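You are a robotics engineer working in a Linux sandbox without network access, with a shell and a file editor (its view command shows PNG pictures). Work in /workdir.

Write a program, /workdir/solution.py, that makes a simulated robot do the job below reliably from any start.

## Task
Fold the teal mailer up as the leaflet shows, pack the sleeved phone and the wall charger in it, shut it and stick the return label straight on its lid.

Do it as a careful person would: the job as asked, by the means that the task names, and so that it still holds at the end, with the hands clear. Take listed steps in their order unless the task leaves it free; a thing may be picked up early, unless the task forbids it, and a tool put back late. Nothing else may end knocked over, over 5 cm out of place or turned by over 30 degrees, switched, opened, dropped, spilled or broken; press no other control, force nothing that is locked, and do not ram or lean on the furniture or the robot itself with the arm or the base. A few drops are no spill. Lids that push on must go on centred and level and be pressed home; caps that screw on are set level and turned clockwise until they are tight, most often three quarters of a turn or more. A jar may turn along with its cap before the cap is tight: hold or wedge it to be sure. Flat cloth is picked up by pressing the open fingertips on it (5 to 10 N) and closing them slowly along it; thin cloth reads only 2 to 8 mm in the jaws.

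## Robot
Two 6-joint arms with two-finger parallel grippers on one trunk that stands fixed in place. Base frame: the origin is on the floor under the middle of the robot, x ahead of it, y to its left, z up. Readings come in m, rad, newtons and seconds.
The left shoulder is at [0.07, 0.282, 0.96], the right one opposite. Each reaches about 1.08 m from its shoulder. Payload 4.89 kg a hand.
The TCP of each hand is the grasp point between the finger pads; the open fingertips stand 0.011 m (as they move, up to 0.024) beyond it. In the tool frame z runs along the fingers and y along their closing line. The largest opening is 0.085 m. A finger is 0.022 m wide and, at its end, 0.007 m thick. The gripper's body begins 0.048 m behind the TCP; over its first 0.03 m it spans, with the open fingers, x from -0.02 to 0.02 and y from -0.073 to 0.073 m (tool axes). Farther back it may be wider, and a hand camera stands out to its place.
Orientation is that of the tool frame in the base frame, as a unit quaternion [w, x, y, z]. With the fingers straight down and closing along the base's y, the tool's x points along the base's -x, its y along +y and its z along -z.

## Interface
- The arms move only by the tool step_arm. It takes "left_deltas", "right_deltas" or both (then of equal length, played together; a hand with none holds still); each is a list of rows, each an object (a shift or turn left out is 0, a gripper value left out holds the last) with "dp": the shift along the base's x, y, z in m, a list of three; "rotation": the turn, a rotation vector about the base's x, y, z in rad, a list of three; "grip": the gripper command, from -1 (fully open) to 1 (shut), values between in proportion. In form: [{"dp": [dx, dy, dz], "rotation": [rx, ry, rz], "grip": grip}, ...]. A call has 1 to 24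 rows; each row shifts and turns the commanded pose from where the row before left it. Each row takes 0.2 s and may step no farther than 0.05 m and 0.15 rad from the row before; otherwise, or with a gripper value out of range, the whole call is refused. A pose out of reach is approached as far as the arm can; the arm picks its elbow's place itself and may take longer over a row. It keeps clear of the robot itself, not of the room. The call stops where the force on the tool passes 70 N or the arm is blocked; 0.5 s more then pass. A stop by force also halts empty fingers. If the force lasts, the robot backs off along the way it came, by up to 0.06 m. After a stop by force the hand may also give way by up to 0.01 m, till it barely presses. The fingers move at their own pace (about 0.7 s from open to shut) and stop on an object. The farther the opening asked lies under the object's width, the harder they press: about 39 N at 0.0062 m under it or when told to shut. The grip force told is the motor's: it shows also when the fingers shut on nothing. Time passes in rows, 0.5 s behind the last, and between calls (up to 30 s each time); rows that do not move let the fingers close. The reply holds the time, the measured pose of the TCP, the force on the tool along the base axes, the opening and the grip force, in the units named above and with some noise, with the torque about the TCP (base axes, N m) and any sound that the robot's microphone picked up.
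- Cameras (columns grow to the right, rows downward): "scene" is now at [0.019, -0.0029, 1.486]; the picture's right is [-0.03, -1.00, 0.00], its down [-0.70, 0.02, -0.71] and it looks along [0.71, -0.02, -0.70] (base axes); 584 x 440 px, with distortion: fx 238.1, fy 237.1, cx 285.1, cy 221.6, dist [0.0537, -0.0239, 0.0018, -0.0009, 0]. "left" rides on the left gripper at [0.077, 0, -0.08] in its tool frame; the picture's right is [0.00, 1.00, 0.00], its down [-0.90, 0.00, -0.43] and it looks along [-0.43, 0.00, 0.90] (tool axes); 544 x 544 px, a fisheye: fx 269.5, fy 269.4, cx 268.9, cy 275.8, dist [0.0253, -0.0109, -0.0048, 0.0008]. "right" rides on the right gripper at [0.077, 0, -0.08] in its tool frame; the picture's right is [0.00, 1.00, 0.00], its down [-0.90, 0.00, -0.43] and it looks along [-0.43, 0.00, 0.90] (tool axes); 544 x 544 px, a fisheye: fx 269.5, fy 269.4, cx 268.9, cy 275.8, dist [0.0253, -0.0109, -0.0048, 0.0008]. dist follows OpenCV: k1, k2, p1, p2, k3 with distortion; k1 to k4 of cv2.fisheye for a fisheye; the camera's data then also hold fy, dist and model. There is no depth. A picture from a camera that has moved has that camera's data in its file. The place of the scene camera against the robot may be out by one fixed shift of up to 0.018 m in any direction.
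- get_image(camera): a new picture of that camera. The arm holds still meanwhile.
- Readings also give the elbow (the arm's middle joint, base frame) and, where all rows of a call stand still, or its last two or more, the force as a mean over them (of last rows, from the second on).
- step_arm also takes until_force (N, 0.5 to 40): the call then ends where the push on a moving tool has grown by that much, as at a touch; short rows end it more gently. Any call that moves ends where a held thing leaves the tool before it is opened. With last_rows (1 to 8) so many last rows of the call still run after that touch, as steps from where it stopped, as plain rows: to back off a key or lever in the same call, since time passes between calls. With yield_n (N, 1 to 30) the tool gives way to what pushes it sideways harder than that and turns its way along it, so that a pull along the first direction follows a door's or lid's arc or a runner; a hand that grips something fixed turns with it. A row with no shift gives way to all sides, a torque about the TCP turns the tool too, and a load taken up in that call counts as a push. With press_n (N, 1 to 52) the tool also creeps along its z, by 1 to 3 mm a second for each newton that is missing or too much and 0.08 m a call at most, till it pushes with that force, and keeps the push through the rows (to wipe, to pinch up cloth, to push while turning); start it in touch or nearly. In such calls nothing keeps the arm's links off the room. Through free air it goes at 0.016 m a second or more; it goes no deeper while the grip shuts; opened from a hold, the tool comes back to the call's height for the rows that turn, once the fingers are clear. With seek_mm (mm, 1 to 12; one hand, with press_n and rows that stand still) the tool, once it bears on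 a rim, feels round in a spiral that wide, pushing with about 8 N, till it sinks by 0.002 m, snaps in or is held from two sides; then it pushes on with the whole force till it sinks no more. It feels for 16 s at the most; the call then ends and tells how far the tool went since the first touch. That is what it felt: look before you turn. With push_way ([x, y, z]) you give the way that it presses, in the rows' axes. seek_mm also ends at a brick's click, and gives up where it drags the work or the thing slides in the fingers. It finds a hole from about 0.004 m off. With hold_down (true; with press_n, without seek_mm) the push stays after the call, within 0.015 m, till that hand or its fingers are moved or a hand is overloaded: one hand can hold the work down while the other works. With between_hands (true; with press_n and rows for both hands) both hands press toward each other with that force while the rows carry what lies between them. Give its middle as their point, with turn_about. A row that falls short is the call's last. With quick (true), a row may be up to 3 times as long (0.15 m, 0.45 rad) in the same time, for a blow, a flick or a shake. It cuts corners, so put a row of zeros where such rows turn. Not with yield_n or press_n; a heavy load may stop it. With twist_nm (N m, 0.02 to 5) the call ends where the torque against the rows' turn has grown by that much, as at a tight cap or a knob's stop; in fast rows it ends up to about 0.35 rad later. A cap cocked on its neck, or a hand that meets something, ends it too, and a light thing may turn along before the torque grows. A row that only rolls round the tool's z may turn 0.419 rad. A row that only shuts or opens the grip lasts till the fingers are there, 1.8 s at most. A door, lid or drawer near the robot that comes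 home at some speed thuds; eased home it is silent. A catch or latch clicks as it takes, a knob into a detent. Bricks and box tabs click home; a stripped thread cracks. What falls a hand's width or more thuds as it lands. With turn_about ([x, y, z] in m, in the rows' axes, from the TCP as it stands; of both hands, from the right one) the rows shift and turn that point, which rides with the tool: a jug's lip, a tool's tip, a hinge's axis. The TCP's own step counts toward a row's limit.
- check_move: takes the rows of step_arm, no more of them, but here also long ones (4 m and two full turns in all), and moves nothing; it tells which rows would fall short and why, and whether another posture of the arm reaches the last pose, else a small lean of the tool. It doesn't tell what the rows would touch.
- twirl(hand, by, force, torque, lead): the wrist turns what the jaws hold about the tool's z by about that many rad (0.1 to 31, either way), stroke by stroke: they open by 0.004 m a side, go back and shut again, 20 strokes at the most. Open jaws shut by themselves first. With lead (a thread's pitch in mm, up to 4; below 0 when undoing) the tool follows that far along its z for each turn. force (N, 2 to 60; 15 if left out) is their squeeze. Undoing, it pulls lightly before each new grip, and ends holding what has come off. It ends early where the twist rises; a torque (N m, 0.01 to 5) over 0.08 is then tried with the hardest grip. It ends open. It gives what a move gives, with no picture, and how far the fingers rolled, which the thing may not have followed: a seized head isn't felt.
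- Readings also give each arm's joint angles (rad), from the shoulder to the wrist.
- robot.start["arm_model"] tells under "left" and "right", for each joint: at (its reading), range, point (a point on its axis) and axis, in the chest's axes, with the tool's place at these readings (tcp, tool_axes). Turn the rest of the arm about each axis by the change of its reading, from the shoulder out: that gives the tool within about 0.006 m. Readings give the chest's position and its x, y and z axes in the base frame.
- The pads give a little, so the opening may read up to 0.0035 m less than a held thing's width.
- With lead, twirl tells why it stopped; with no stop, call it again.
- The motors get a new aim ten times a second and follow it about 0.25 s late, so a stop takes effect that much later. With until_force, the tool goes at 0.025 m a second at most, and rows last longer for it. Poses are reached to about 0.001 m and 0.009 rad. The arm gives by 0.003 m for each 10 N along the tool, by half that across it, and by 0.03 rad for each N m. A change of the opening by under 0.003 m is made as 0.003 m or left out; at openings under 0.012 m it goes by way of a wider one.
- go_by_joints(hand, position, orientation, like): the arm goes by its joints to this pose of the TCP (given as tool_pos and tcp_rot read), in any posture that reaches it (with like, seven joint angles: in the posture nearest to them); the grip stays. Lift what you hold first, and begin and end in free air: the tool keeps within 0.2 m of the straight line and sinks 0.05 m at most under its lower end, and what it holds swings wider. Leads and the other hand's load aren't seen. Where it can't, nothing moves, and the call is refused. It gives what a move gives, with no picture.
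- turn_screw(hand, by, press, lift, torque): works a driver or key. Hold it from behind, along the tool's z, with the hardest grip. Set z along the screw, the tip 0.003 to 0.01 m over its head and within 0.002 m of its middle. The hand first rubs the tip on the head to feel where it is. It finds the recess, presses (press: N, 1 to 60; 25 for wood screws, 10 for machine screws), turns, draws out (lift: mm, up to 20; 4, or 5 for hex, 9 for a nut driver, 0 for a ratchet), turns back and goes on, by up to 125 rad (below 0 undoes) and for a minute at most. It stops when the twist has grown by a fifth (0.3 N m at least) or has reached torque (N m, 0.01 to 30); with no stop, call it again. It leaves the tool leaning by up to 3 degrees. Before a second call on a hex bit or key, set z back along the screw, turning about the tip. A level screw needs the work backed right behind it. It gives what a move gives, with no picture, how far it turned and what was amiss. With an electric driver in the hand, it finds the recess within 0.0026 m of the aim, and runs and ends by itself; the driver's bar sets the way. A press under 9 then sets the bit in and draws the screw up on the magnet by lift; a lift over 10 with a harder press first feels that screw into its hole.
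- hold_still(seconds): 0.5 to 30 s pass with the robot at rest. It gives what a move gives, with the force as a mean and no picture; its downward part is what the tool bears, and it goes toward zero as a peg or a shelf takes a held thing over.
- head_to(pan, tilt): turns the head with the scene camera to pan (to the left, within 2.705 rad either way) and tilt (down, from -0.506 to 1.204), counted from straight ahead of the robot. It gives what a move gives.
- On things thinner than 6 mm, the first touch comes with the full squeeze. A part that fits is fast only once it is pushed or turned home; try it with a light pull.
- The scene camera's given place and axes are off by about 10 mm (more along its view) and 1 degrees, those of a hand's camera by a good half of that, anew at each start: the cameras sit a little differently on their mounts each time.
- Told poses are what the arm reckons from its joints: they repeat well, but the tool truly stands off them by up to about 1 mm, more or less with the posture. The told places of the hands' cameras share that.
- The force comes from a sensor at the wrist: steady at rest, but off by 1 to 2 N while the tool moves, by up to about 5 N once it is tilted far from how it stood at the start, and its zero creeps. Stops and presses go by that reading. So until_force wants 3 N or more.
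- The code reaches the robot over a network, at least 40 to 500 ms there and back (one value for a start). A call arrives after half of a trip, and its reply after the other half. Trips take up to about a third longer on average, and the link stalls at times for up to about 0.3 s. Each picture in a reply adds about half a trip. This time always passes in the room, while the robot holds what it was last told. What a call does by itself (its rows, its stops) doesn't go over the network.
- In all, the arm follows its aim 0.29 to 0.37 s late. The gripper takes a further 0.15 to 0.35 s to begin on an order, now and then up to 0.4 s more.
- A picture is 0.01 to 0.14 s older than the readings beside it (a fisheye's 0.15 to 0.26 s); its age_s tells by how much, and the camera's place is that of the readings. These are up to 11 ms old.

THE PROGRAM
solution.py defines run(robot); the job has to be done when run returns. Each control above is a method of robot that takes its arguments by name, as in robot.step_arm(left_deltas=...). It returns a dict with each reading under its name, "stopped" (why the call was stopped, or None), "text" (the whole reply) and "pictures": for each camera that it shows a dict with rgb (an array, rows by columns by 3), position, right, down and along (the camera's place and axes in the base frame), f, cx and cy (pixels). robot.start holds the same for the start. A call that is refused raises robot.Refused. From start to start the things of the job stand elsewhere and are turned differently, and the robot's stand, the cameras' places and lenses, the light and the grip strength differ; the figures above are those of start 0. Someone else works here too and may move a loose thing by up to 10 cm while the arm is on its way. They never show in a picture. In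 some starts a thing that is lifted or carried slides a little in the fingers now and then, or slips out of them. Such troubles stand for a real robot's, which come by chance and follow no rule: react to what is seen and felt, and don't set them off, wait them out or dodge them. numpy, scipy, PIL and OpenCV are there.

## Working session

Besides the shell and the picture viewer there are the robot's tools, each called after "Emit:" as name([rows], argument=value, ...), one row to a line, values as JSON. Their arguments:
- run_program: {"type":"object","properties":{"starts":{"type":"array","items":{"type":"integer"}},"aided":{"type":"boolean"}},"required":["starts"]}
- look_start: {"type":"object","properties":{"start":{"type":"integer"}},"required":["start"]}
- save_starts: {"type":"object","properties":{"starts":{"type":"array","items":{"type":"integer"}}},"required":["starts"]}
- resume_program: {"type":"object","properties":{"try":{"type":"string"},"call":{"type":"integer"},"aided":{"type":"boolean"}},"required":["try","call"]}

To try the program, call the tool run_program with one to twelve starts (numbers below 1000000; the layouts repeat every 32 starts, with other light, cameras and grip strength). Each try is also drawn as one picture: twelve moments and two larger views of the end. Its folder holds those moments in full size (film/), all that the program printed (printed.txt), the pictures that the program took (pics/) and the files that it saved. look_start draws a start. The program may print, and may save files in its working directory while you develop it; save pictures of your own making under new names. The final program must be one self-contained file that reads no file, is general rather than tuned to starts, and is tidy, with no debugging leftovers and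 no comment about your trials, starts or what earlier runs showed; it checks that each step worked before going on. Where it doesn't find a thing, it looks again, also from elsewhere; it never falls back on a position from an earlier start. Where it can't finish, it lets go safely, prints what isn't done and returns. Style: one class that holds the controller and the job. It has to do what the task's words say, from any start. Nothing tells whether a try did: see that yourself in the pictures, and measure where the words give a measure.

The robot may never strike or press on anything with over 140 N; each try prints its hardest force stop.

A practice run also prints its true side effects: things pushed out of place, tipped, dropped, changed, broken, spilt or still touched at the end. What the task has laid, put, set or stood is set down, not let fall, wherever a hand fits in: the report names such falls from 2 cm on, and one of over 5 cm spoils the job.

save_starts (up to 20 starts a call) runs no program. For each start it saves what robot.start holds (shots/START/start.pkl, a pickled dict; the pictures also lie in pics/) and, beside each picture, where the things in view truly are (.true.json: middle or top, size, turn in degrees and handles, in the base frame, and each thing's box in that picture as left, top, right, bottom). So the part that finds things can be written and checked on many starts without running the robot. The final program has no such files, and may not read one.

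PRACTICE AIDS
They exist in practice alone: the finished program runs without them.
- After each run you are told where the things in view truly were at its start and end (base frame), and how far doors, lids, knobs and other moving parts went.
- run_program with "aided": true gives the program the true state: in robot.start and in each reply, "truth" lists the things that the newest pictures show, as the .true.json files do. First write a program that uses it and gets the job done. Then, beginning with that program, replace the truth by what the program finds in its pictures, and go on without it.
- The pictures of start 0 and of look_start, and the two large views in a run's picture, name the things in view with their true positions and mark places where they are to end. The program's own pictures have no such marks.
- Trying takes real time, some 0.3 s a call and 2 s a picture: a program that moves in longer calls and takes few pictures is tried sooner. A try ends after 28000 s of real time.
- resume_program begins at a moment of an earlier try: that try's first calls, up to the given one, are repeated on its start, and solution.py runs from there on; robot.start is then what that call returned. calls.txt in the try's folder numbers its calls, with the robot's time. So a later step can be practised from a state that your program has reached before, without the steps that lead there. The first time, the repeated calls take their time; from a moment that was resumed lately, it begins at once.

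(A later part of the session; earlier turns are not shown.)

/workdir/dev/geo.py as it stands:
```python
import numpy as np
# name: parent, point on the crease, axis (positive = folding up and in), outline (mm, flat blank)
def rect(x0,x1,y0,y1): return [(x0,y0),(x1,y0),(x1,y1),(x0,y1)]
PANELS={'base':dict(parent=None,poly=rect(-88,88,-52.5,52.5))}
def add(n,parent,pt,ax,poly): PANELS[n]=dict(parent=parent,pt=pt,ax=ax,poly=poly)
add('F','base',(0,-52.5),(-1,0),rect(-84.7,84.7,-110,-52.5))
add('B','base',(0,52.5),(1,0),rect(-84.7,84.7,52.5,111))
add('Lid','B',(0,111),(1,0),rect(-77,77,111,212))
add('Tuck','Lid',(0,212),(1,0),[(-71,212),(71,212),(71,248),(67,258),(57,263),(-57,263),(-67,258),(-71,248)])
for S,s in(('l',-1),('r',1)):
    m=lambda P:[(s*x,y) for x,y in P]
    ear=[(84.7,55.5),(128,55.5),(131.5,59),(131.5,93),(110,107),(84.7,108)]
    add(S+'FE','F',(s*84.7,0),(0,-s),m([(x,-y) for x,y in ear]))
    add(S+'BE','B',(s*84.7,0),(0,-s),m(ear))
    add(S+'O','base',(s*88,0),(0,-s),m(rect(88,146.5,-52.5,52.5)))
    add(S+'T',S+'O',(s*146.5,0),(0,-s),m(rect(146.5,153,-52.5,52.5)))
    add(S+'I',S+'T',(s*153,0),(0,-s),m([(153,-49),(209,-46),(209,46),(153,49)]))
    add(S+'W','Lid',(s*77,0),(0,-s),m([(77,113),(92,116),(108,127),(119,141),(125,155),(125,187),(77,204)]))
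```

```bash
cd /workdir; cat dev/lsim.py dev/lt.py dev/t1.py
```

```text
"""A local stand-in for the simulated robot: floating compliant grippers, the blank with plastic creases."""
import numpy as np, mujoco, pickle, copy, cv2, sys, os
sys.path.insert(0,'/workdir/dev')
from scipy.spatial.transform import Rotation as Rot
from geo import PANELS
from kin import ik
import cam as camlib
from layouts import layout
H=('left','right'); ZT=0.74; ROOT=0.13
LONG={'F':'front wall','B':'back wall','Lid':'lid','Tuck':'tuck flap'}
for s_,S_ in (('left','l'),('right','r')):
    for a_,b_ in (('front ear','FE'),('back ear','BE'),('outer wall','O'),('wall top','T'),('inner wall','I'),('lid wing','W')): LONG[S_+b_]=s_+' '+a_
CLEN=dict(F=169,B=169,Lid=154,Tuck=142,FE=53,BE=53,O=105,T=105,I=98,W=90)
def fm(a): return ' '.join('%.5f'%x for x in np.ravel(a))
def build(L):
    meshes=[]
    def mesh(n,V): meshes.append(f'<mesh name="{n}" vertex="{fm(np.array(V)/1000)}"/>'); return n
    def prism(n,poly,z0,z1): return mesh(n,[(x,y,z) for x,y in poly for z in(z0,z1)])
    def panel(n,org):
        p=PANELS[n]; o=np.array(p.get('pt',(0,0)),float); out=''
        poly=np.array(p['poly'],float)
        g=f'<geom name="c_{n}" class="card" type="mesh" mesh="{prism("m"+n,poly-o,-1.5,1.5)}"/>'
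        if n=='base' or n[-1] in 'OT' or n in('F','B','Lid'):
            c=(poly.min(0)+poly.max(0))/2-o; h=(poly.max(0)-poly.min(0))/2
            g=f'<geom name="c_{n}" class="card" type="box" pos="{fm([*c/1000,0])}" size="{fm([*h/1000,.0015])}"/>'
        kids=''.join(panel(k,o) for k,q in PANELS.items() if q['parent']==n)
        if n=='base': return f'<body name="base" pos="{fm([*L["box"][:2],ZT+.0015])}" euler="0 0 {L["box"][2]}"><freejoint/>{g}{kids}</body>'
        rng='-10 100' if n[-1] in 'TI' else '-100 178'
        return f'<body name="{n}" pos="{fm([*(o-org)/1000,0])}"><joint name="j{n}" axis="{p["ax"][0]} {p["ax"][1]} 0" stiffness="1" damping="0.002" armature="2e-5" range="{rng}"/>{g}{kids}</body>'
    def hand(h):
        out=f'<body name="{h}" gravcomp="1"><inertial pos="0 0 0" mass="1" diaginertia="0.004 0.004 0.004"/>'
        for i,a in enumerate(('1 0 0','0 1 0','0 0 1')): out+=f'<joint name="{h}s{i}" type="slide" axis="{a}" stiffness="4500" damping="400"/>'
        out+=f'<joint name="{h}b" type="ball" stiffness="33" damping="3"/><body name="{h}tcp" pos="0 0 {ROOT}" gravcomp="1">'
        out+=f'<geom name="{h}_palm" class="g" type="box" pos="0 0 -.063" size=".019 .025 .015"/><geom name="{h}_body" class="g" type="cylinder" pos="0 0 -.112" size=".0385 .034"/><geom name="{h}_wrist" class="g" type="cylinder" pos="0 0 -.22" size=".042 .075"/>'
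        out+=f'<geom name="{h}_cam" class="g" type="box" pos=".079 0 -.086" size=".014 .018 .014" group="1"/><geom name="{h}_bracket" class="g" type="box" pos=".055 0 -.11" size=".025 .012 .012" group="1"/>'
        for k,e in(('a',0),('b',180)):
            J=np.array([0,50.2,-33.5])
            fol=mesh(h+k+'fol',np.array([(s*x,y,z) for s in(1,-1) for x,y,z in((11.1,47,6),(11.1,51,5),(11.5,56.5,-6),(13.5,73.2,-40),(13.5,68,-45),(13.5,46,-37),(12,46,-26))])-J)
            out+=f'''<body euler="0 0 {e}" gravcomp="1"><body pos="0 .0132 -.0775" gravcomp="1"><joint name="{h}{k}1" class="f" range="0 45.6"/><geom name="{h}_link{k}" class="g" type="box" pos="0 .0185 .022" euler="-40.06 0 0" size=".0195 .005 .033"/>
            <body pos="0 .037 .044" gravcomp="1"><joint name="{h}{k}2" class="f"/><geom name="{h}_pad{k}" class="g" type="box" pos="0 -.00445 .02575" size=".011 .00325 .01875" friction="0.9"/><geom name="{h}_fol{k}" class="g" type="mesh" mesh="{fol}"/></body></body>
            <body pos="0 .0306 -.0835" gravcomp="1"><joint name="{h}{k}3" class="f"/><geom name="{h}_outer{k}" class="g" type="capsule" fromto="0 .0315 -.0038 0 .0376 .0435" size=".007"/><geom name="{h}_drv{k}" class="g" type="capsule" fromto="0 0 0 0 .0315 -.0038" size=".008"/></body></body>'''
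        return out+'</body></body>'
    eq=''.join(f'<joint joint1="{h}{a}" joint2="{h}a1" polycoef="0 {c} 0 0 0" solref="0.003 1" solimp=".99 .999 .001"/>' for h in H for a,c in(('a2',-1),('a3',1),('b1',1),('b2',-1),('b3',1)))
    ex,ey=L['edge']
    def item(n,size,m,c): return f'<body name="{n}" pos="{fm([*L[n][:2],ZT+size[2]/2])}" euler="0 0 {L[n][2]}"><freejoint/><geom name="{n}" type="box" size="{fm(np.array(size)/2)}" mass="{m}" rgba="{c} 1" contype="8" conaffinity="15"/></body>'
    bodies=panel('base',None)+hand('left').replace('class="g"','class="g" contype="2" conaffinity="13"')+hand('right').replace('class="g"','class="g" contype="4" conaffinity="11"')
    return f'''<mujoco><option timestep="0.001" integrator="implicitfast" cone="elliptic" impratio="10"><flag multiccd="enable"/></option>
    <default><geom solref="0.004 1" solimp=".95 .99 .001" friction="0.45" contype="1" conaffinity="15"/>
    <default class="card"><geom density="170" rgba=".2 .55 .55 1" friction="0.35"/></default><default class="g"><geom mass="0.02" rgba=".15 .15 .16 1" friction="0.35"/></default>
    <default class="f"><joint axis="1 0 0" armature="0.002" damping="0.05"/></default></default>
    <asset>{"".join(meshes)}</asset><worldbody><geom name="table" type="box" pos="{fm([ex+.3,ey+.8,ZT-.015])}" size=".3 .8 .015" rgba=".85 .68 .4 1"/>
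    <geom name="floor" type="box" pos="0 0 -.1" size="4 4 .1" rgba=".45 .45 .52 1"/>
    <geom name="leaflet" type="box" pos="{fm([ex+.4875,ey+.355,.88])}" euler="0 20.5 0" size=".002 .2125 .15" rgba=".95 .95 .95 1"/>
    <geom name="block" type="box" pos="{fm([*L['block'][:2],ZT+.026])}" euler="0 0 {L['block'][2]}" size=".02 .033 .026" rgba=".2 .2 .25 1"/>
    {bodies}{item('phone',(.126,.059,.017),.2,'.8 .5 .6')}{item('charger',(.064,.036,.022),.05,'.95 .95 .95')}</worldbody>
    <equality>{eq}</equality><actuator>{"".join(f'<position name="{h}" joint="{h}a1" kp="120" kv="2" forcerange="-4.4 4.4"/>' for h in H)}</actuator></mujoco>'''
def q_of_w(w): return np.radians(40.06)-np.arcsin((w/2-0.0055)/0.0575)
def w_of_q(q): return 2*(0.0055+0.0575*np.sin(np.radians(40.06)-q))
def segdist(a,b,c,d):
    t=np.linspace(0,1,12)[:,None]; P=a+(b-a)*t; e=d-c; u=np.clip((P-c)@e/(e@e),0,1)[:,None]; return np.linalg.norm(P-c-u*e,axis=1).min()
LIM=np.array([[-2.97,2.97],[-1.66,1.95],[.035,2.86],[-1.15,4.76],[-2.97,2.97],[-3.05,3.05]])
class Refused(Exception): pass
class Robot:
    Refused=Refused
    def __init__(s,k=0,setf=1.0,box=None,camerr=0,seed=0):
        T=layout(k); pad=T.get('orange silicone pad',{'centre':[0.707,0.423]})['centre']
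        g=lambda n:[*T[n]['centre'][:2],T[n]['yaw']]
        lb=g('return label'); a=np.radians(lb[2]); blk=[lb[0]-np.sin(a)*.0175,lb[1]+np.cos(a)*.0175,lb[2]]
        s.L=dict(edge=(pad[0]-.077,pad[1]-.8),box=box or g('teal mailer'),phone=g('sleeved phone'),charger=g('wall charger'),block=blk,label=lb)
        s.m=m=mujoco.MjModel.from_xml_string(build(s.L)); s.d=mujoco.MjData(m); s.setf=setf
        s.st=pickle.load(open(f'/workdir/shots/{k}/start.pkl','rb'))
        s.names=[n for n in PANELS if n!='base']; s.jid=np.array([m.joint('j'+n).id for n in s.names]); s.qa=m.jnt_qposadr[s.jid]
        s.len=np.array([CLEN.get(n,CLEN.get(n[1:])) for n in s.names])/169; s.tm=np.zeros(len(s.names)); s.c=s.tm+.54; s.t0=s.tm*0
        s.p={};s.R={};s.w={};s.wa={};s.worst={};s.touch={};s.film=[];s.film_dt=None;s.next_film=0;s.latched={}
        for h in H:
            q=s.st[h+'_tcp_rot']; s.p[h]=np.array(s.st[h+'_tool_pos']); s.R[h]=Rot.from_quat([*q[1:],q[0]]).as_matrix(); s.w[h]=s.wa[h]=.085
            s.aim(h,s.p[h],s.R[h]); a=m.joint(h+'s0').qposadr[0]; s.d.qpos[a:a+7]=m.qpos_spring[a:a+7]
        rng=np.random.default_rng(seed); s.cerr={h:(rng.normal(size=3)*.003*camerr,rng.normal(size=3)*.005*camerr) for h in H+('scene',)}
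        s.pictures=False; s.tick(5); s.start=s.reply(None); s.start['arm_model']=s.st['arm_model']; s.start['pictures']=s.st['pictures']
    def aim(s,h,p,R):
        a=s.m.joint(h+'s0').qposadr[0]; q=Rot.from_matrix(R).as_quat(); s.m.qpos_spring[a:a+7]=[*(p-R[:,2]*ROOT),q[3],*q[:3]]
    def tick(s,n=1):
        m,d=s.m,s.d
        for i in range(n):
            th=np.degrees(d.qpos[s.qa]); rev=np.sign(th)!=np.sign(s.t0+1e-9)
            s.tm=np.maximum(s.tm,np.abs(th)); on=np.abs(th)>s.tm-8; s.c+=on*(.62-s.c)*.02/2.5
            full=s.c*s.setf*np.maximum(np.abs(th)-10,0)*np.sign(th); sb=np.maximum(s.tm-s.c*s.setf*np.maximum(s.tm-10,0),10)
            s.t0=np.where((np.abs(full)>np.abs(s.t0))&(np.abs(th)>=s.tm-8),full,s.t0); s.t0=np.clip(s.t0,th-sb,th+sb)
            m.jnt_stiffness[s.jid]=s.len*np.interp(s.tm,[10,45,130],[.17,.21,.16])/np.radians(sb); m.qpos_spring[s.qa]=np.radians(s.t0)
            for S in 'lr':
                i3=[s.names.index(S+x) for x in 'OTI']
                if abs(th[i3[0]]-90)<4 and th[i3[1]]+th[i3[2]]>176 and S not in s.latched: s.latched[S]=d.time; s.sound=True
                if S in s.latched: m.jnt_stiffness[s.jid[i3]]=8; m.qpos_spring[s.qa[i3]]=np.pi/2
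            for j,h in enumerate(H):
                s.wa[h]+=np.clip(s.w[h]-s.wa[h],-.0024,.0024); d.ctrl[j]=q_of_w(s.wa[h])+(.05 if s.wa[h]<1e-4 else 0)
            mujoco.mj_step(m,d,nstep=20)
            for c in range(d.ncon):
                a,b=sorted((m.geom(d.contact.geom1[c]).name,m.geom(d.contact.geom2[c]).name),key=lambda x:not x.startswith(H)) if int(d.time*50)%3==0 else ('','')
                if a.startswith(H):
                    f=np.zeros(6); mujoco.mj_contactForce(m,d,c,f); k=(a.rstrip('ab') if 'cam' not in a else a,b.rstrip('ab') if b.startswith(H) else b); s.touch[k]=max(s.touch.get(k,0),f[0])
            if s.film_dt and d.time>=s.next_film: s.film.append((d.time,d.qpos.copy())); s.next_film=d.time+s.film_dt
    def pose(s,h): b=s.d.body(h+'tcp'); return b.xpos.copy(),b.xmat.reshape(3,3).copy()
    def force(s,h):
        j=s.m.joint(h+'s0'); a=j.qposadr[0]; v=j.dofadr[0]; return s.d.qfrc_constraint[v:v+3].copy()
    def check(s):
        caps={}
        for h in H:
            p,R=s.p[h],s.R[h]; q,L,k=ik(h,p,R); q[3]=(q[3]+1.3)%(2*np.pi)-1.3
            def note(n,v): s.worst[n]=max(s.worst.get(n,-9),v)
            note(h+' stretch',L); note(h+' limit',np.max(np.maximum(LIM[:,0]-q,q-LIM[:,1]))); note(h+' sing',abs(np.cos(q[4])))
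            caps[h]=[(k['elbow']+k['l']*.127,k['w1'],.045),(k['w1'],k['w1b']-k['l']*.02,.05),(k['w1b'],k['w2'],.05),(k['w2']-R[:,2]*.02,p-R[:,2]*.1,.043)]
            for a,b,r in caps[h]:
                P=a+(b-a)*np.linspace(0,1,8)[:,None]; note(h+' table',-(np.hypot(np.maximum(s.L['edge'][0]-P[:,0],0),np.maximum(P[:,2]-ZT,0))-r).min())
        note('arms',-min(segdist(a,b,c,d)-r-t for a,b,r in caps['left'] for c,d,t in caps['right']))
    def report(s):
        w=s.worst; bad=[f'{k} {v:.2f}' for k,v in w.items() if v>(.985 if 'stretch' in k else .95 if 'sing' in k else -.08 if 'limit' in k else -.015)]
        out=' '.join(f'{a[0]}.{a.split("_")[1]}-{b[2:] if b[:2]=="c_" else b}:{f:.0f}' for (a,b),f in s.touch.items() if f>.05)+(' !! '+', '.join(bad) if bad else ''); s.worst={}; s.touch={}; return out
    def angles(s): return dict(zip(s.names,np.degrees(s.d.qpos[s.qa])))
    def truth(s):
        out=[]
        for n,b in(('teal mailer','base'),('sleeved phone','phone'),('wall charger','charger')):
            B=s.d.body(b); R=B.xmat.reshape(3,3); out.append(dict(name=n,centre=list(B.xpos),yaw=np.degrees(np.arctan2(R[1,0],R[0,0])),tilt=np.degrees(np.arccos(min(1,R[2,2])))))
        out.append(dict(name='return label',centre=[*s.L['label'][:2],.7925],yaw=s.L['label'][2]))
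        out.append(dict(name='orange silicone pad',centre=[s.L['edge'][0]+.077,s.L['edge'][1]+.8,.753],yaw=-90))
        return dict(things=out+[dict(name='teal mailer '+LONG[n],now=a) for n,a in s.angles().items()])
    def reply(s,stopped):
        r=dict(stopped=stopped,text=stopped or '',clock=s.d.time,truth=s.truth())
        if getattr(s,'sound',0): r['text']+='\nsound: a click'; s.sound=False
        for h in H:
            p,R=s.pose(h); q=Rot.from_matrix(R).as_quat(); r[h+'_tool_pos']=p; r[h+'_tcp_rot']=np.array([q[3],*q[:3]]); r[h+'_contact_force']=s.force(h)
            r[h+'_opening']=max(0,w_of_q(s.d.joint(h+'a1').qpos[0])); r[h+'_finger_force']=abs(s.d.actuator(h).force[0])/.113; r[h+'_moment']=np.zeros(3)
            j=ik(h,p,R)[0]; r[h+'_joint angles']=np.insert(j,2,0)
        return r
    def step_arm(s,left_deltas=None,right_deltas=None,until_force=None,quick=False):
        rows={h:r for h,r in zip(H,(left_deltas,right_deltas)) if r is not None}; n=len(next(iter(rows.values()))); k=3 if quick else 1
        if not 1<=n<=24 or any(len(r)!=n for r in rows.values()): raise Refused('row count')
        for r in rows.values():
            for x in r:
                if np.linalg.norm(x.get('dp',0))>.05*k+1e-9 or np.linalg.norm(x.get('rotation',0))>.15*k+1e-9 or abs(x.get('grip',0))>1: raise Refused('row too long')
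        s.tick(5); f0={h:s.force(h) for h in H}; stopped=None
        for i in range(n):
            st={h:(s.p[h].copy(),s.R[h].copy(),np.array(r[i].get('dp',[0,0,0.])),np.array(r[i].get('rotation',[0,0,0.]))) for h,r in rows.items()}; N=10
            for h,r in rows.items():
                if 'grip' in r[i]:
                    s.w[h]=(1-r[i]['grip'])/2*.085
                    if not st[h][2].any() and not st[h][3].any(): N=max(N,int(abs(s.w[h]-s.wa[h])/.0024)+10)
                if until_force: N=max(N,int(np.linalg.norm(st[h][2])/.025/.02))
            for j in range(1,N+1):
                for h,(p,R,dp,dr) in st.items():
                    s.p[h]=p+dp*j/N; s.R[h]=Rot.from_rotvec(dr*j/N).as_matrix()@R; s.aim(h,s.p[h],s.R[h])
                s.tick()
                for h,(p,R,dp,dr) in st.items():
                    if np.linalg.norm(s.force(h))>70: stopped='the force on the tool passed 70 N'
                    if until_force and dp.any() and -(s.force(h)-f0[h])@dp/np.linalg.norm(dp)>until_force: stopped='touch: the push has grown'
                if stopped: break
            s.check()
            if stopped: break
        s.tick(25); return s.reply(stopped)
    def hold_still(s,seconds): s.tick(int(seconds/.02)+5); return s.reply(None)
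    def render(s,pos,dirs,group=None,maxd=5):
        n=len(dirs); gid=np.zeros(n,np.int32); dist=np.zeros(n); nor=np.zeros(3*n)
        mujoco.mj_multiRay(s.m,s.d,np.array(pos,float),np.ascontiguousarray(dirs).ravel(),group,1,-1,gid,dist,nor,n,maxd)
        nor=nor.reshape(-1,3); sh=.62+.3*nor[:,2]-.14*nor[:,0]+.08*nor[:,1]
        return np.where(gid[:,None]<0,.6,s.m.geom_rgba[gid,:3]*(sh[:,None]+.15))*255,gid,dist
    def get_image(s,camera):
        s.tick(10); c=dict(s.st['pictures'][camera])
        if camera!='scene':
            p,R=s.pose(camera); c.update(position=p+R@[.077,0,-.08],right=R@[0,1,0.],down=R@[-.9024,0,-.431],along=R@[-.431,0,.9024])
        if s.pictures:
            dp,dr=s.cerr[camera]; A=np.column_stack([c['right'],c['down'],c['along']]); A2=A@Rot.from_rotvec(dr).as_matrix()
            t=dict(c,position=c['position']+A@dp,right=A2[:,0],down=A2[:,1],along=A2[:,2]); h,w=c['rgb'].shape[:2]
            uv=np.stack(np.meshgrid(np.arange(w),np.arange(h)),-1).reshape(-1,2); rgb=s.render(t['position'],camlib.ray(t,uv),np.array([1,0,1,1,1,1],np.uint8))[0]
            c['rgb']=cv2.GaussianBlur(np.clip(rgb,0,255).reshape(h,w,3).astype(np.uint8),(0,0),.7)
        return dict(pictures={camera:c},truth=s.truth(),text='')
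    def view(s,az=-60,el=35,dist=.75,size=330,at=None,fov=.36):
        B=s.d.body('base'); at=B.xpos+[0,0,.06] if at is None else at; a,e=np.radians([az,el])
        f=np.array([np.cos(a)*np.cos(e),-np.sin(a)*np.cos(e),-np.sin(e)]); r=np.cross(f,[0,0,1]); r/=np.linalg.norm(r); u=np.cross(f,r)
        g=np.linspace(-fov,fov,size); X,Y=np.meshgrid(g,g*.8); D=f+X[...,None]*r+Y[...,None]*u; D=D[np.linspace(0,size-1,int(size*.8)).astype(int)]; D/=np.linalg.norm(D,axis=-1,keepdims=True)
        rgb,gid,dist=s.render(at-f*dist,D.reshape(-1,3)); rgb=rgb.reshape(*D.shape); gid=gid.reshape(D.shape[:2])
        dark=s.m.geom_rgba[gid,0]<.16; rgb[dark]*=2.4
        ed=(gid!=np.roll(gid,1,0))|(gid!=np.roll(gid,1,1)); rgb[ed]*=.45; return np.clip(rgb,0,255).astype(np.uint8)
    def sheet(s,path,frames=None,n=12,cols=4,views=((-35,30),),**kw):
        fr=frames or [s.film[i] for i in np.linspace(0,len(s.film)-1,min(n,len(s.film))).astype(int)]; keep=s.d.qpos.copy(); ims=[]
        for t,q in fr:
            s.d.qpos[:]=q; mujoco.mj_kinematics(s.m,s.d); mujoco.mj_comPos(s.m,s.d)
            for az,el in views:
                im=s.view(az,el,**kw); cv2.putText(im,str(t) if isinstance(t,str) else '%.1f'%t,(3,14),0,.5,(255,0,0),1); ims.append(im)
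        s.d.qpos[:]=keep; mujoco.mj_forward(s.m,s.d); ims+=[ims[0]*0]*(-len(ims)%cols)
        cv2.imwrite(path,np.vstack([np.hstack(ims[i:i+cols]) for i in range(0,len(ims),cols)])[...,::-1])
    def save(s,path):
        pickle.dump(dict({k:getattr(s,k) for k in('tm','c','t0','p','R','w','wa','latched')},qpos=s.d.qpos.copy(),time=s.d.time),open(path,'wb'))
    def load(s,path):
        k=pickle.load(open(path,'rb')); s.d.qpos[:]=k.pop('qpos'); s.d.time=k.pop('time'); s.__dict__.update(k)
        for h in H: s.aim(h,s.p[h],s.R[h])
        s.tick(3); s.start=dict(s.start,**s.reply(None))
if __name__=='__main__':
    import time
    r=Robot(0); t=time.time()
    r.step_arm(right_deltas=[dict(dp=[.015,.015,-.025],grip=1)]*10); print(time.time()-t,r.d.time,r.reply(None)['right_opening'],r.report())
    r.sheet('/workdir/v/a.png',[(0,r.d.qpos.copy())],views=((-35,30),(0,20),(60,40),(0,89)),size=450); print(time.time()-t)
import sys,glob; sys.path.insert(0,'/workdir/dev')
from lsim import *
def code(): return ''.join(open(f).read() for f in sorted(glob.glob('/workdir/src/*.py')))
def make(k=0,y=None,state=None,over=37,**kw):
    ns={}; exec(compile(code(),'sol','exec'),ns)
    box=None
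    if y is not None:
        pad=layout(k)['orange silicone pad']['centre']; box=[pad[0]-.077+over/1000,y,-90]
    r=Robot(k,box=box,**kw)
    if state: r.load('/workdir/v/%s.pkl'%state)
    j=ns['Dev'](r); j.true_frame()
    for h in H: j.aim[h]=ns['Way'](r.p[h]*1000+r.R[h][:,2]*ns['overhang'](r.w[h]*1000),r.R[h],r.w[h]*1000)
    return r,j,ns
from lt import *
r,j,ns=make(0,y=-0.15,over=25)
j.fold_back_wall(); j.true_frame(); j.fold_front_wall(); j.true_frame(); j.fold_ears('left')
j.move({'right':j.lift_off('right')+[j.at([220,-60,160])]}); j.go('left',[j.at([-160,-40,150])]+j.hold_base('left')); j.true_frame(); j.fold_ears('right')
r.save('/workdir/v/s1.pkl'); j.true_frame(); j.frames=j.frames[:3]
j.crease_inner_wall('right'); j.raise_outer_wall('right'); j.lock_side_wall('right')
r.sheet('/workdir/v/a.png',j.frames,cols=4,views=((-15,25),),size=400)
```

```bash
cd /workdir; cat dev/geo.py dev/cam.py dev/layouts.py dev/kin.py; cat runs/022_start0/calls.txt | head -40; ls runs/022_start0 runs/022_start0/*; cat shots/0/pics/000_scene.true.json | head -80; nproc; free -g
```

```text
import numpy as np
# name: parent, point on the crease, axis (positive = folding up and in), outline (mm, flat blank)
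def rect(x0,x1,y0,y1): return [(x0,y0),(x1,y0),(x1,y1),(x0,y1)]
PANELS={'base':dict(parent=None,poly=rect(-88,88,-52.5,52.5))}
def add(n,parent,pt,ax,poly): PANELS[n]=dict(parent=parent,pt=pt,ax=ax,poly=poly)
add('F','base',(0,-52.5),(-1,0),rect(-84.7,84.7,-110,-52.5))
add('B','base',(0,52.5),(1,0),rect(-84.7,84.7,52.5,111))
add('Lid','B',(0,111),(1,0),rect(-77,77,111,212))
add('Tuck','Lid',(0,212),(1,0),[(-71,212),(71,212),(71,248),(67,258),(57,263),(-57,263),(-67,258),(-71,248)])
for S,s in(('l',-1),('r',1)):
    m=lambda P:[(s*x,y) for x,y in P]
    ear=[(84.7,55.5),(128,55.5),(131.5,59),(131.5,93),(110,107),(84.7,108)]
    add(S+'FE','F',(s*84.7,0),(0,-s),m([(x,-y) for x,y in ear]))
    add(S+'BE','B',(s*84.7,0),(0,-s),m(ear))
    add(S+'O','base',(s*88,0),(0,-s),m(rect(88,146.5,-52.5,52.5)))
    add(S+'T',S+'O',(s*146.5,0),(0,-s),m(rect(146.5,153,-52.5,52.5)))
    add(S+'I',S+'T',(s*153,0),(0,-s),m([(153,-49),(209,-46),(209,46),(153,49)]))
    add(S+'W','Lid',(s*77,0),(0,-s),m([(77,113),(92,116),(108,127),(119,141),(125,155),(125,187),(77,204)]))
import numpy as np, json, cv2
from PIL import Image
def load(path):
    c=json.load(open(path[:-4]+'.json')); c['rgb']=np.array(Image.open(path).convert('RGB'))
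    for k in('position','right','down','along','dist'): c[k]=np.array(c[k],float)
    return c
def project(c,P):
    d=np.asarray(P,float)-c['position']
    x=d@c['right'];y=d@c['down'];z=d@c['along']; k=c['dist']
    if c['model']=='fisheye':
        r=np.hypot(x,y)+1e-12; t=np.arctan2(r,z); t2=t*t
        s=t*(1+t2*(k[0]+t2*(k[1]+t2*(k[2]+t2*k[3]))))/r
        u,v=x*s,y*s
        u=np.where(t>1.3,1e3,u)
    else:
        z=np.maximum(z,1e-3);x=x/z;y=y/z;r2=x*x+y*y;s=1+r2*(k[0]+r2*(k[1]+r2*k[4]))
        u=x*s+2*k[2]*x*y+k[3]*(r2+2*x*x); v=y*s+k[2]*(r2+2*y*y)+2*k[3]*x*y
        u=np.where(r2>3,1e3,u)
    return np.stack([c['f']*u+c['cx'],c['fy']*v+c['cy']],-1)
def ray(c,uv):
    uv=np.asarray(uv,float); u=(uv[...,0]-c['cx'])/c['f']; v=(uv[...,1]-c['cy'])/c['fy']; k=c['dist']
    if c['model']=='fisheye':
        rd=np.hypot(u,v)+1e-12; t=rd.copy()
        for i in range(10):
            t2=t*t; t=rd/(1+t2*(k[0]+t2*(k[1]+t2*(k[2]+t2*k[3]))))
        x,y,z=u/rd*np.sin(t),v/rd*np.sin(t),np.cos(t)
    else:
        x,y=u.copy(),v.copy()
        for i in range(10):
            r2=x*x+y*y;s=1+r2*(k[0]+r2*(k[1]+r2*k[4]))
            x,y=(u-2*k[2]*x*y-k[3]*(r2+2*x*x))/s,(v-k[2]*(r2+2*y*y)-2*k[3]*x*y)/s
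        z=np.ones_like(x)
    d=x[...,None]*c['right']+y[...,None]*c['down']+z[...,None]*c['along']
    return d/np.linalg.norm(d,axis=-1,keepdims=True)
def onplane(c,uv,z):
    d=ray(c,uv); return c['position']+d*((z-c['position'][2])/d[...,2])[...,None]
def rect(c,o,ex,ey,xr,yr,res):
    xs=np.arange(xr[0],xr[1],res); ys=np.arange(yr[1],yr[0],-res)
    X,Y=np.meshgrid(xs,ys); P=np.array(o)+X[...,None]*np.array(ex)+Y[...,None]*np.array(ey)
    uv=project(c,P).astype(np.float32)
    return cv2.remap(c['rgb'],uv[...,0],uv[...,1],cv2.INTER_CUBIC)
def tri(obs):
    A=np.zeros((3,3));b=np.zeros(3)
    for c,uv in obs:
        d=ray(c,np.array(uv,float));M=np.eye(3)-np.outer(d,d);A+=M;b+=M@c['position']
    return np.linalg.solve(A,b)
import json,glob,numpy as np,pickle
def layout(k):
    T={}
    for f in glob.glob(f'/workdir/shots/{k}/pics/*.true.json'):
        d=json.load(open(f)); t=d['things'] if isinstance(d,dict) else d
        for x in t: T[x['name']]=x
    return T
if __name__=='__main__':
    import cv2
    from geo import PANELS
    ims=[]
    for k in range(32):
        T=layout(k); pad=T.get('orange silicone pad',{}).get('centre')
        if pad is None: print(k,'no pad',list(T)); pad=[0.707,0.423]
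        ex=pad[0]-0.077; ey=pad[1]-0.80
        f=lambda n:'%5.0f %5.0f %4.0f'%((T[n]['centre'][0]-ex)*1000,(T[n]['centre'][1]-ey)*1000,T[n]['yaw']) if n in T else '   ?   '
        print('%2d edge %.2f right %.3f |'%(k,ex,ey),' | '.join(f(n) for n in('teal mailer','sleeved phone','wall charger','return label')))
        im=np.full((230,300,3),255,np.uint8); P=lambda p:np.int32(np.stack([(0.75-(p[...,1]-ey))*360,(0.5-(p[...,0]-ex))*360],-1))
        cv2.rectangle(im,tuple(P(np.array([ex,ey]))),tuple(P(np.array([ex+0.435,ey+0.73]))),(200,220,240),-1)
        def put(n,polys,c):
            if n not in T: return
            a=np.radians(T[n]['yaw']);R=np.array([[np.cos(a),-np.sin(a)],[np.sin(a),np.cos(a)]])
            for q in polys: cv2.fillPoly(im,[P(np.array(q)/1000@R.T+T[n]['centre'][:2])],c)
        rect=lambda a,b:[[(-a,-b),(a,-b),(a,b),(-a,b)]]
        put('teal mailer',[p['poly'] for p in PANELS.values()],(140,140,40)); put('sleeved phone',rect(63,30),(150,100,230)); put('wall charger',rect(32,18),(0,0,0)); put('return label',rect(30,42),(0,0,255))
        cv2.line(im,tuple(P(np.array([ex-0.1,0]))),tuple(P(np.array([ex,0]))),(0,0,0),2)
        cv2.putText(im,'%d e%.2f'%(k,ex),(2,14),0,0.5,(0,0,0)); ims.append(im)
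    ims+=[ims[0]*0]*4
    cv2.imwrite('/workdir/v/a.png',np.vstack([np.hstack(ims[i:i+6]) for i in range(0,36,6)]))
import numpy as np
from scipy.spatial.transform import Rotation as Rot
A2,A3,D4,D5,D6=0.425,0.392,0.134,0.1,0.242
def rv(v): return Rot.from_rotvec(v).as_matrix()
def ik(h,p,R):
    """joint angles (6) in the start's posture, stretch of the arm (1 = straight), key points"""
    s=1 if h=='left' else -1
    base=np.array([0.06,0.42*s,0.96]); w=p-R[:,2]*D6; d=w-base
    r=np.hypot(d[0],d[1]); head=np.arctan2(d[1],d[0])+s*np.arcsin(min(1,D4/r))
    f=np.array([np.cos(head),np.sin(head),0]); l=np.array([-f[1],f[0],0]); up=np.array([0,0,1.])
    z=R[:,2]; a=np.cross(z,l); a/=np.linalg.norm(a)     # wrist-2 axis: forward when the tool points down
    tilt=np.arctan2(-a[2],a@f)
    w1=w-a*D5; u=(w1-base)@f; v=w1[2]-0.96; L=np.hypot(u,v)
    c=np.clip((L*L-A2*A2-A3*A3)/(2*A2*A3),-1,1); q4=np.arccos(c)
    q2=np.arctan2(u,v)-np.arctan2(A3*np.sin(q4),A2+A3*c)
    q5=q2+q4-tilt; q6=np.arccos(np.clip(-s*(z@l),-1,1))
    x=-R[:,0]; q7=-s*np.arctan2(x@np.cross(-z,a),x@a)*-1
    elbow=base+f*A2*np.sin(q2)+up*A2*np.cos(q2)
    pts=dict(base=base,elbow=elbow,w1=w1+l*s*0.127,w1b=w1,w2=w,flange=w+z*0.1,l=l*s)
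    return np.array([-s*head,q2,q4,q5,q6,q7]),L/(A2+A3),pts
if __name__=='__main__':
    import pickle
    for k in (0,3,8):
        d=pickle.load(open(f'/workdir/shots/{k}/start.pkl','rb'))
        for h in('left','right'):
            q=d[h+'_tcp_rot'];R=Rot.from_quat([q[1],q[2],q[3],q[0]]).as_matrix()
            j,L,pts=ik(h,np.array(d[h+'_tool_pos']),R); print(h,j.round(3),d[h+'_joint angles'],pts['elbow'].round(3),d[h+'_elbow'],pts['w1'].round(3),d['arm_model'][h]['point'][4])
1 2.8 s step_arm
2 4.2 s step_arm
3 6.1 s step_arm
4 7.7 s step_arm
5 10.0 s step_arm
6 10.1 s get_image
7 11.2 s step_arm
8 16.7 s step_arm
9 17.9 s step_arm
10 19.2 s step_arm
11 22.1 s step_arm
12 23.9 s step_arm
13 27.2 s step_arm
14 29.7 s step_arm
15 32.1 s step_arm
16 34.8 s step_arm
17 37.4 s step_arm
18 38.7 s step_arm
19 44.2 s hold_still
20 44.3 s get_image
21 44.4 s get_image
22 45.8 s step_arm
23 48.1 s step_arm
24 50.3 s step_arm
25 52.4 s step_arm
26 54.5 s step_arm
27 56.7 s step_arm
28 60.3 s hold_still
29 62.4 s step_arm
30 64.5 s step_arm
31 75.2 s hold_still
32 77.3 s step_arm
33 79.5 s step_arm
34 105.0 s hold_still
35 107.2 s step_arm
36 108.5 s step_arm
37 119.1 s hold_still
38 119.2 s get_image
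39 119.2 s get_image
runs/022_start0/calls.txt
runs/022_start0/film.png
runs/022_start0/printed.txt
runs/022_start0/solution.py

runs/022_start0:
calls.txt
film
film.png
pics
printed.txt
solution.py

runs/022_start0/film:
00_10s.png
01_17s.png
02_22s.png
03_27s.png
04_35s.png
05_44s.png
06_57s.png
07_62s.png
08_75s.png
09_105s.png
10_119s.png
11_119s.png

runs/022_start0/pics:
030_left.json
030_left.png
053_right.json
053_right.png
054_left.json
054_left.png
{"time_s": 0.0, "things": [{"name": "teal mailer", "centre": [0.759, -0.109, 0.741], "size": [0.176, 0.105, 0.003], "yaw": -109.0, "tilt": 0, "foot_top_z": [0.74, 0.743], "box": [282, 208, 327, 234]}, {"name": "sleeved phone", "centre": [0.713, 0.157, 0.748], "size": [0.126, 0.059, 0.017], "yaw": 75.0, "tilt": 0, "foot_top_z": [0.74, 0.757], "box": [225, 221, 258, 237]}, {"name": "teal mailer inside", "top": [0.763, -0.111, 0.743], "size": [0.132, 0.078], "yaw": -109.0}, {"name": "wall charger", "centre": [0.907, 0.265, 0.751], "size": [0.064, 0.036, 0.022], "yaw": -97.0, "tilt": 0, "foot_top_z": [0.74, 0.762], "box": [214, 194, 230, 202]}, {"name": "return label", "centre": [0.878, 0.15, 0.793], "size": [0.06, 0.085, 0.0], "yaw": -120.0, "tilt": 0, "foot_top_z": [0.792, 0.793], "box": [234, 187, 256, 202]}, {"name": "teal mailer right front ear", "centre": [0.648, -0.186, 0.741], "handles": [[0.647, -0.204, 0.741]], "moves": "turns", "axis": [-0.95, 0.32, 0.0], "pivot": [0.654, -0.163, 0.741], "now": -0.0, "shut_open": [90.0, 0.0], "box": [320, 234, 334, 245]}, {"name": "teal mailer right inner wall", "centre": [0.701, -0.281, 0.741], "handles": [[0.694, -0.301, 0.741]], "moves": "turns", "axis": [-0.95, 0.32, 0.0], "pivot": [0.71, -0.254, 0.741], "now": 0.0, "shut_open": [90.0, 0.0], "box": [339, 220, 356, 239]}, {"name":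 "teal mailer right wall top", "centre": [0.711, -0.251, 0.741], "moves": "turns", "axis": [-0.95, 0.32, 0.0], "pivot": [0.712, -0.248, 0.741], "now": 0.0, "shut_open": [90.0, 0.0], "box": [338, 219, 343, 236]}, {"name": "teal mailer right outer wall", "centre": [0.721, -0.221, 0.741], "moves": "turns", "axis": [-0.95, 0.32, 0.0], "pivot": [0.731, -0.193, 0.741], "now": -0.0, "shut_open": [90.0, 0.0], "box": [323, 216, 341, 237]}, {"name": "orange silicone pad", "centre": [0.707, 0.423, 0.753], "size": [0.124, 0.058, 0.006], "yaw": -90.0, "tilt": 0, "foot_top_z": [0.75, 0.756], "box": [157, 224, 192, 237]}, {"name": "teal mailer right back ear", "centre": [0.8, -0.237, 0.741], "handles": [[0.791, -0.252, 0.741]], "moves": "turns", "axis": [-0.95, 0.32, 0.0], "pivot": [0.81, -0.216, 0.741], "now": 0.0, "shut_open": [90.0, 0.0], "box": [327, 208, 339, 218]}, {"name": "teal mailer front wall", "centre": [0.682, -0.083, 0.741], "moves": "turns", "axis": [0.32, 0.95, 0.0], "pivot": [0.709, -0.092, 0.741], "now": 0.0, "shut_open": [90.0, 0.0], "box": [278, 224, 322, 244]}, {"name": "pressure plate", "centre": [0.795, 0.423, 0.755], "size": [0.124, 0.058, 0.01], "yaw": -90.0, "tilt": 0, "foot_top_z": [0.75, 0.76], "box": [164, 209, 197, 221]}, {"name": "grey press parts mat", "centre": [0.811, 0.423, 0.745], "size": [0.144, 0.292, 0.01], "yaw": -90.0, "tilt": 0, "foot_top_z": [0.74, 0.75], "box": [154, 193, 206, 241]}, {"name": "brass thumb nut", "centre": [0.717, 0.524, 0.748], "size": [0.026, 0.026, 0.016], "yaw": -90.0, "tilt": 0, "foot_top_z": [0.74, 0.756], "box": [146, 226, 154, 232]}, {"name": "teal mailer back wall", "centre": [0.836, -0.135, 0.741], "moves": "turns", "axis": [-0.32, -0.95, 0.0], "pivot": [0.809, -0.126, 0.741], "now": -0.0, "shut_open": [90.0, 0.0], "box":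 [289, 200, 329, 216]}]}2
               total        used        free      shared  buff/cache   available
Mem:               3           0           3           0           0           3
Swap:              0           0           0
```

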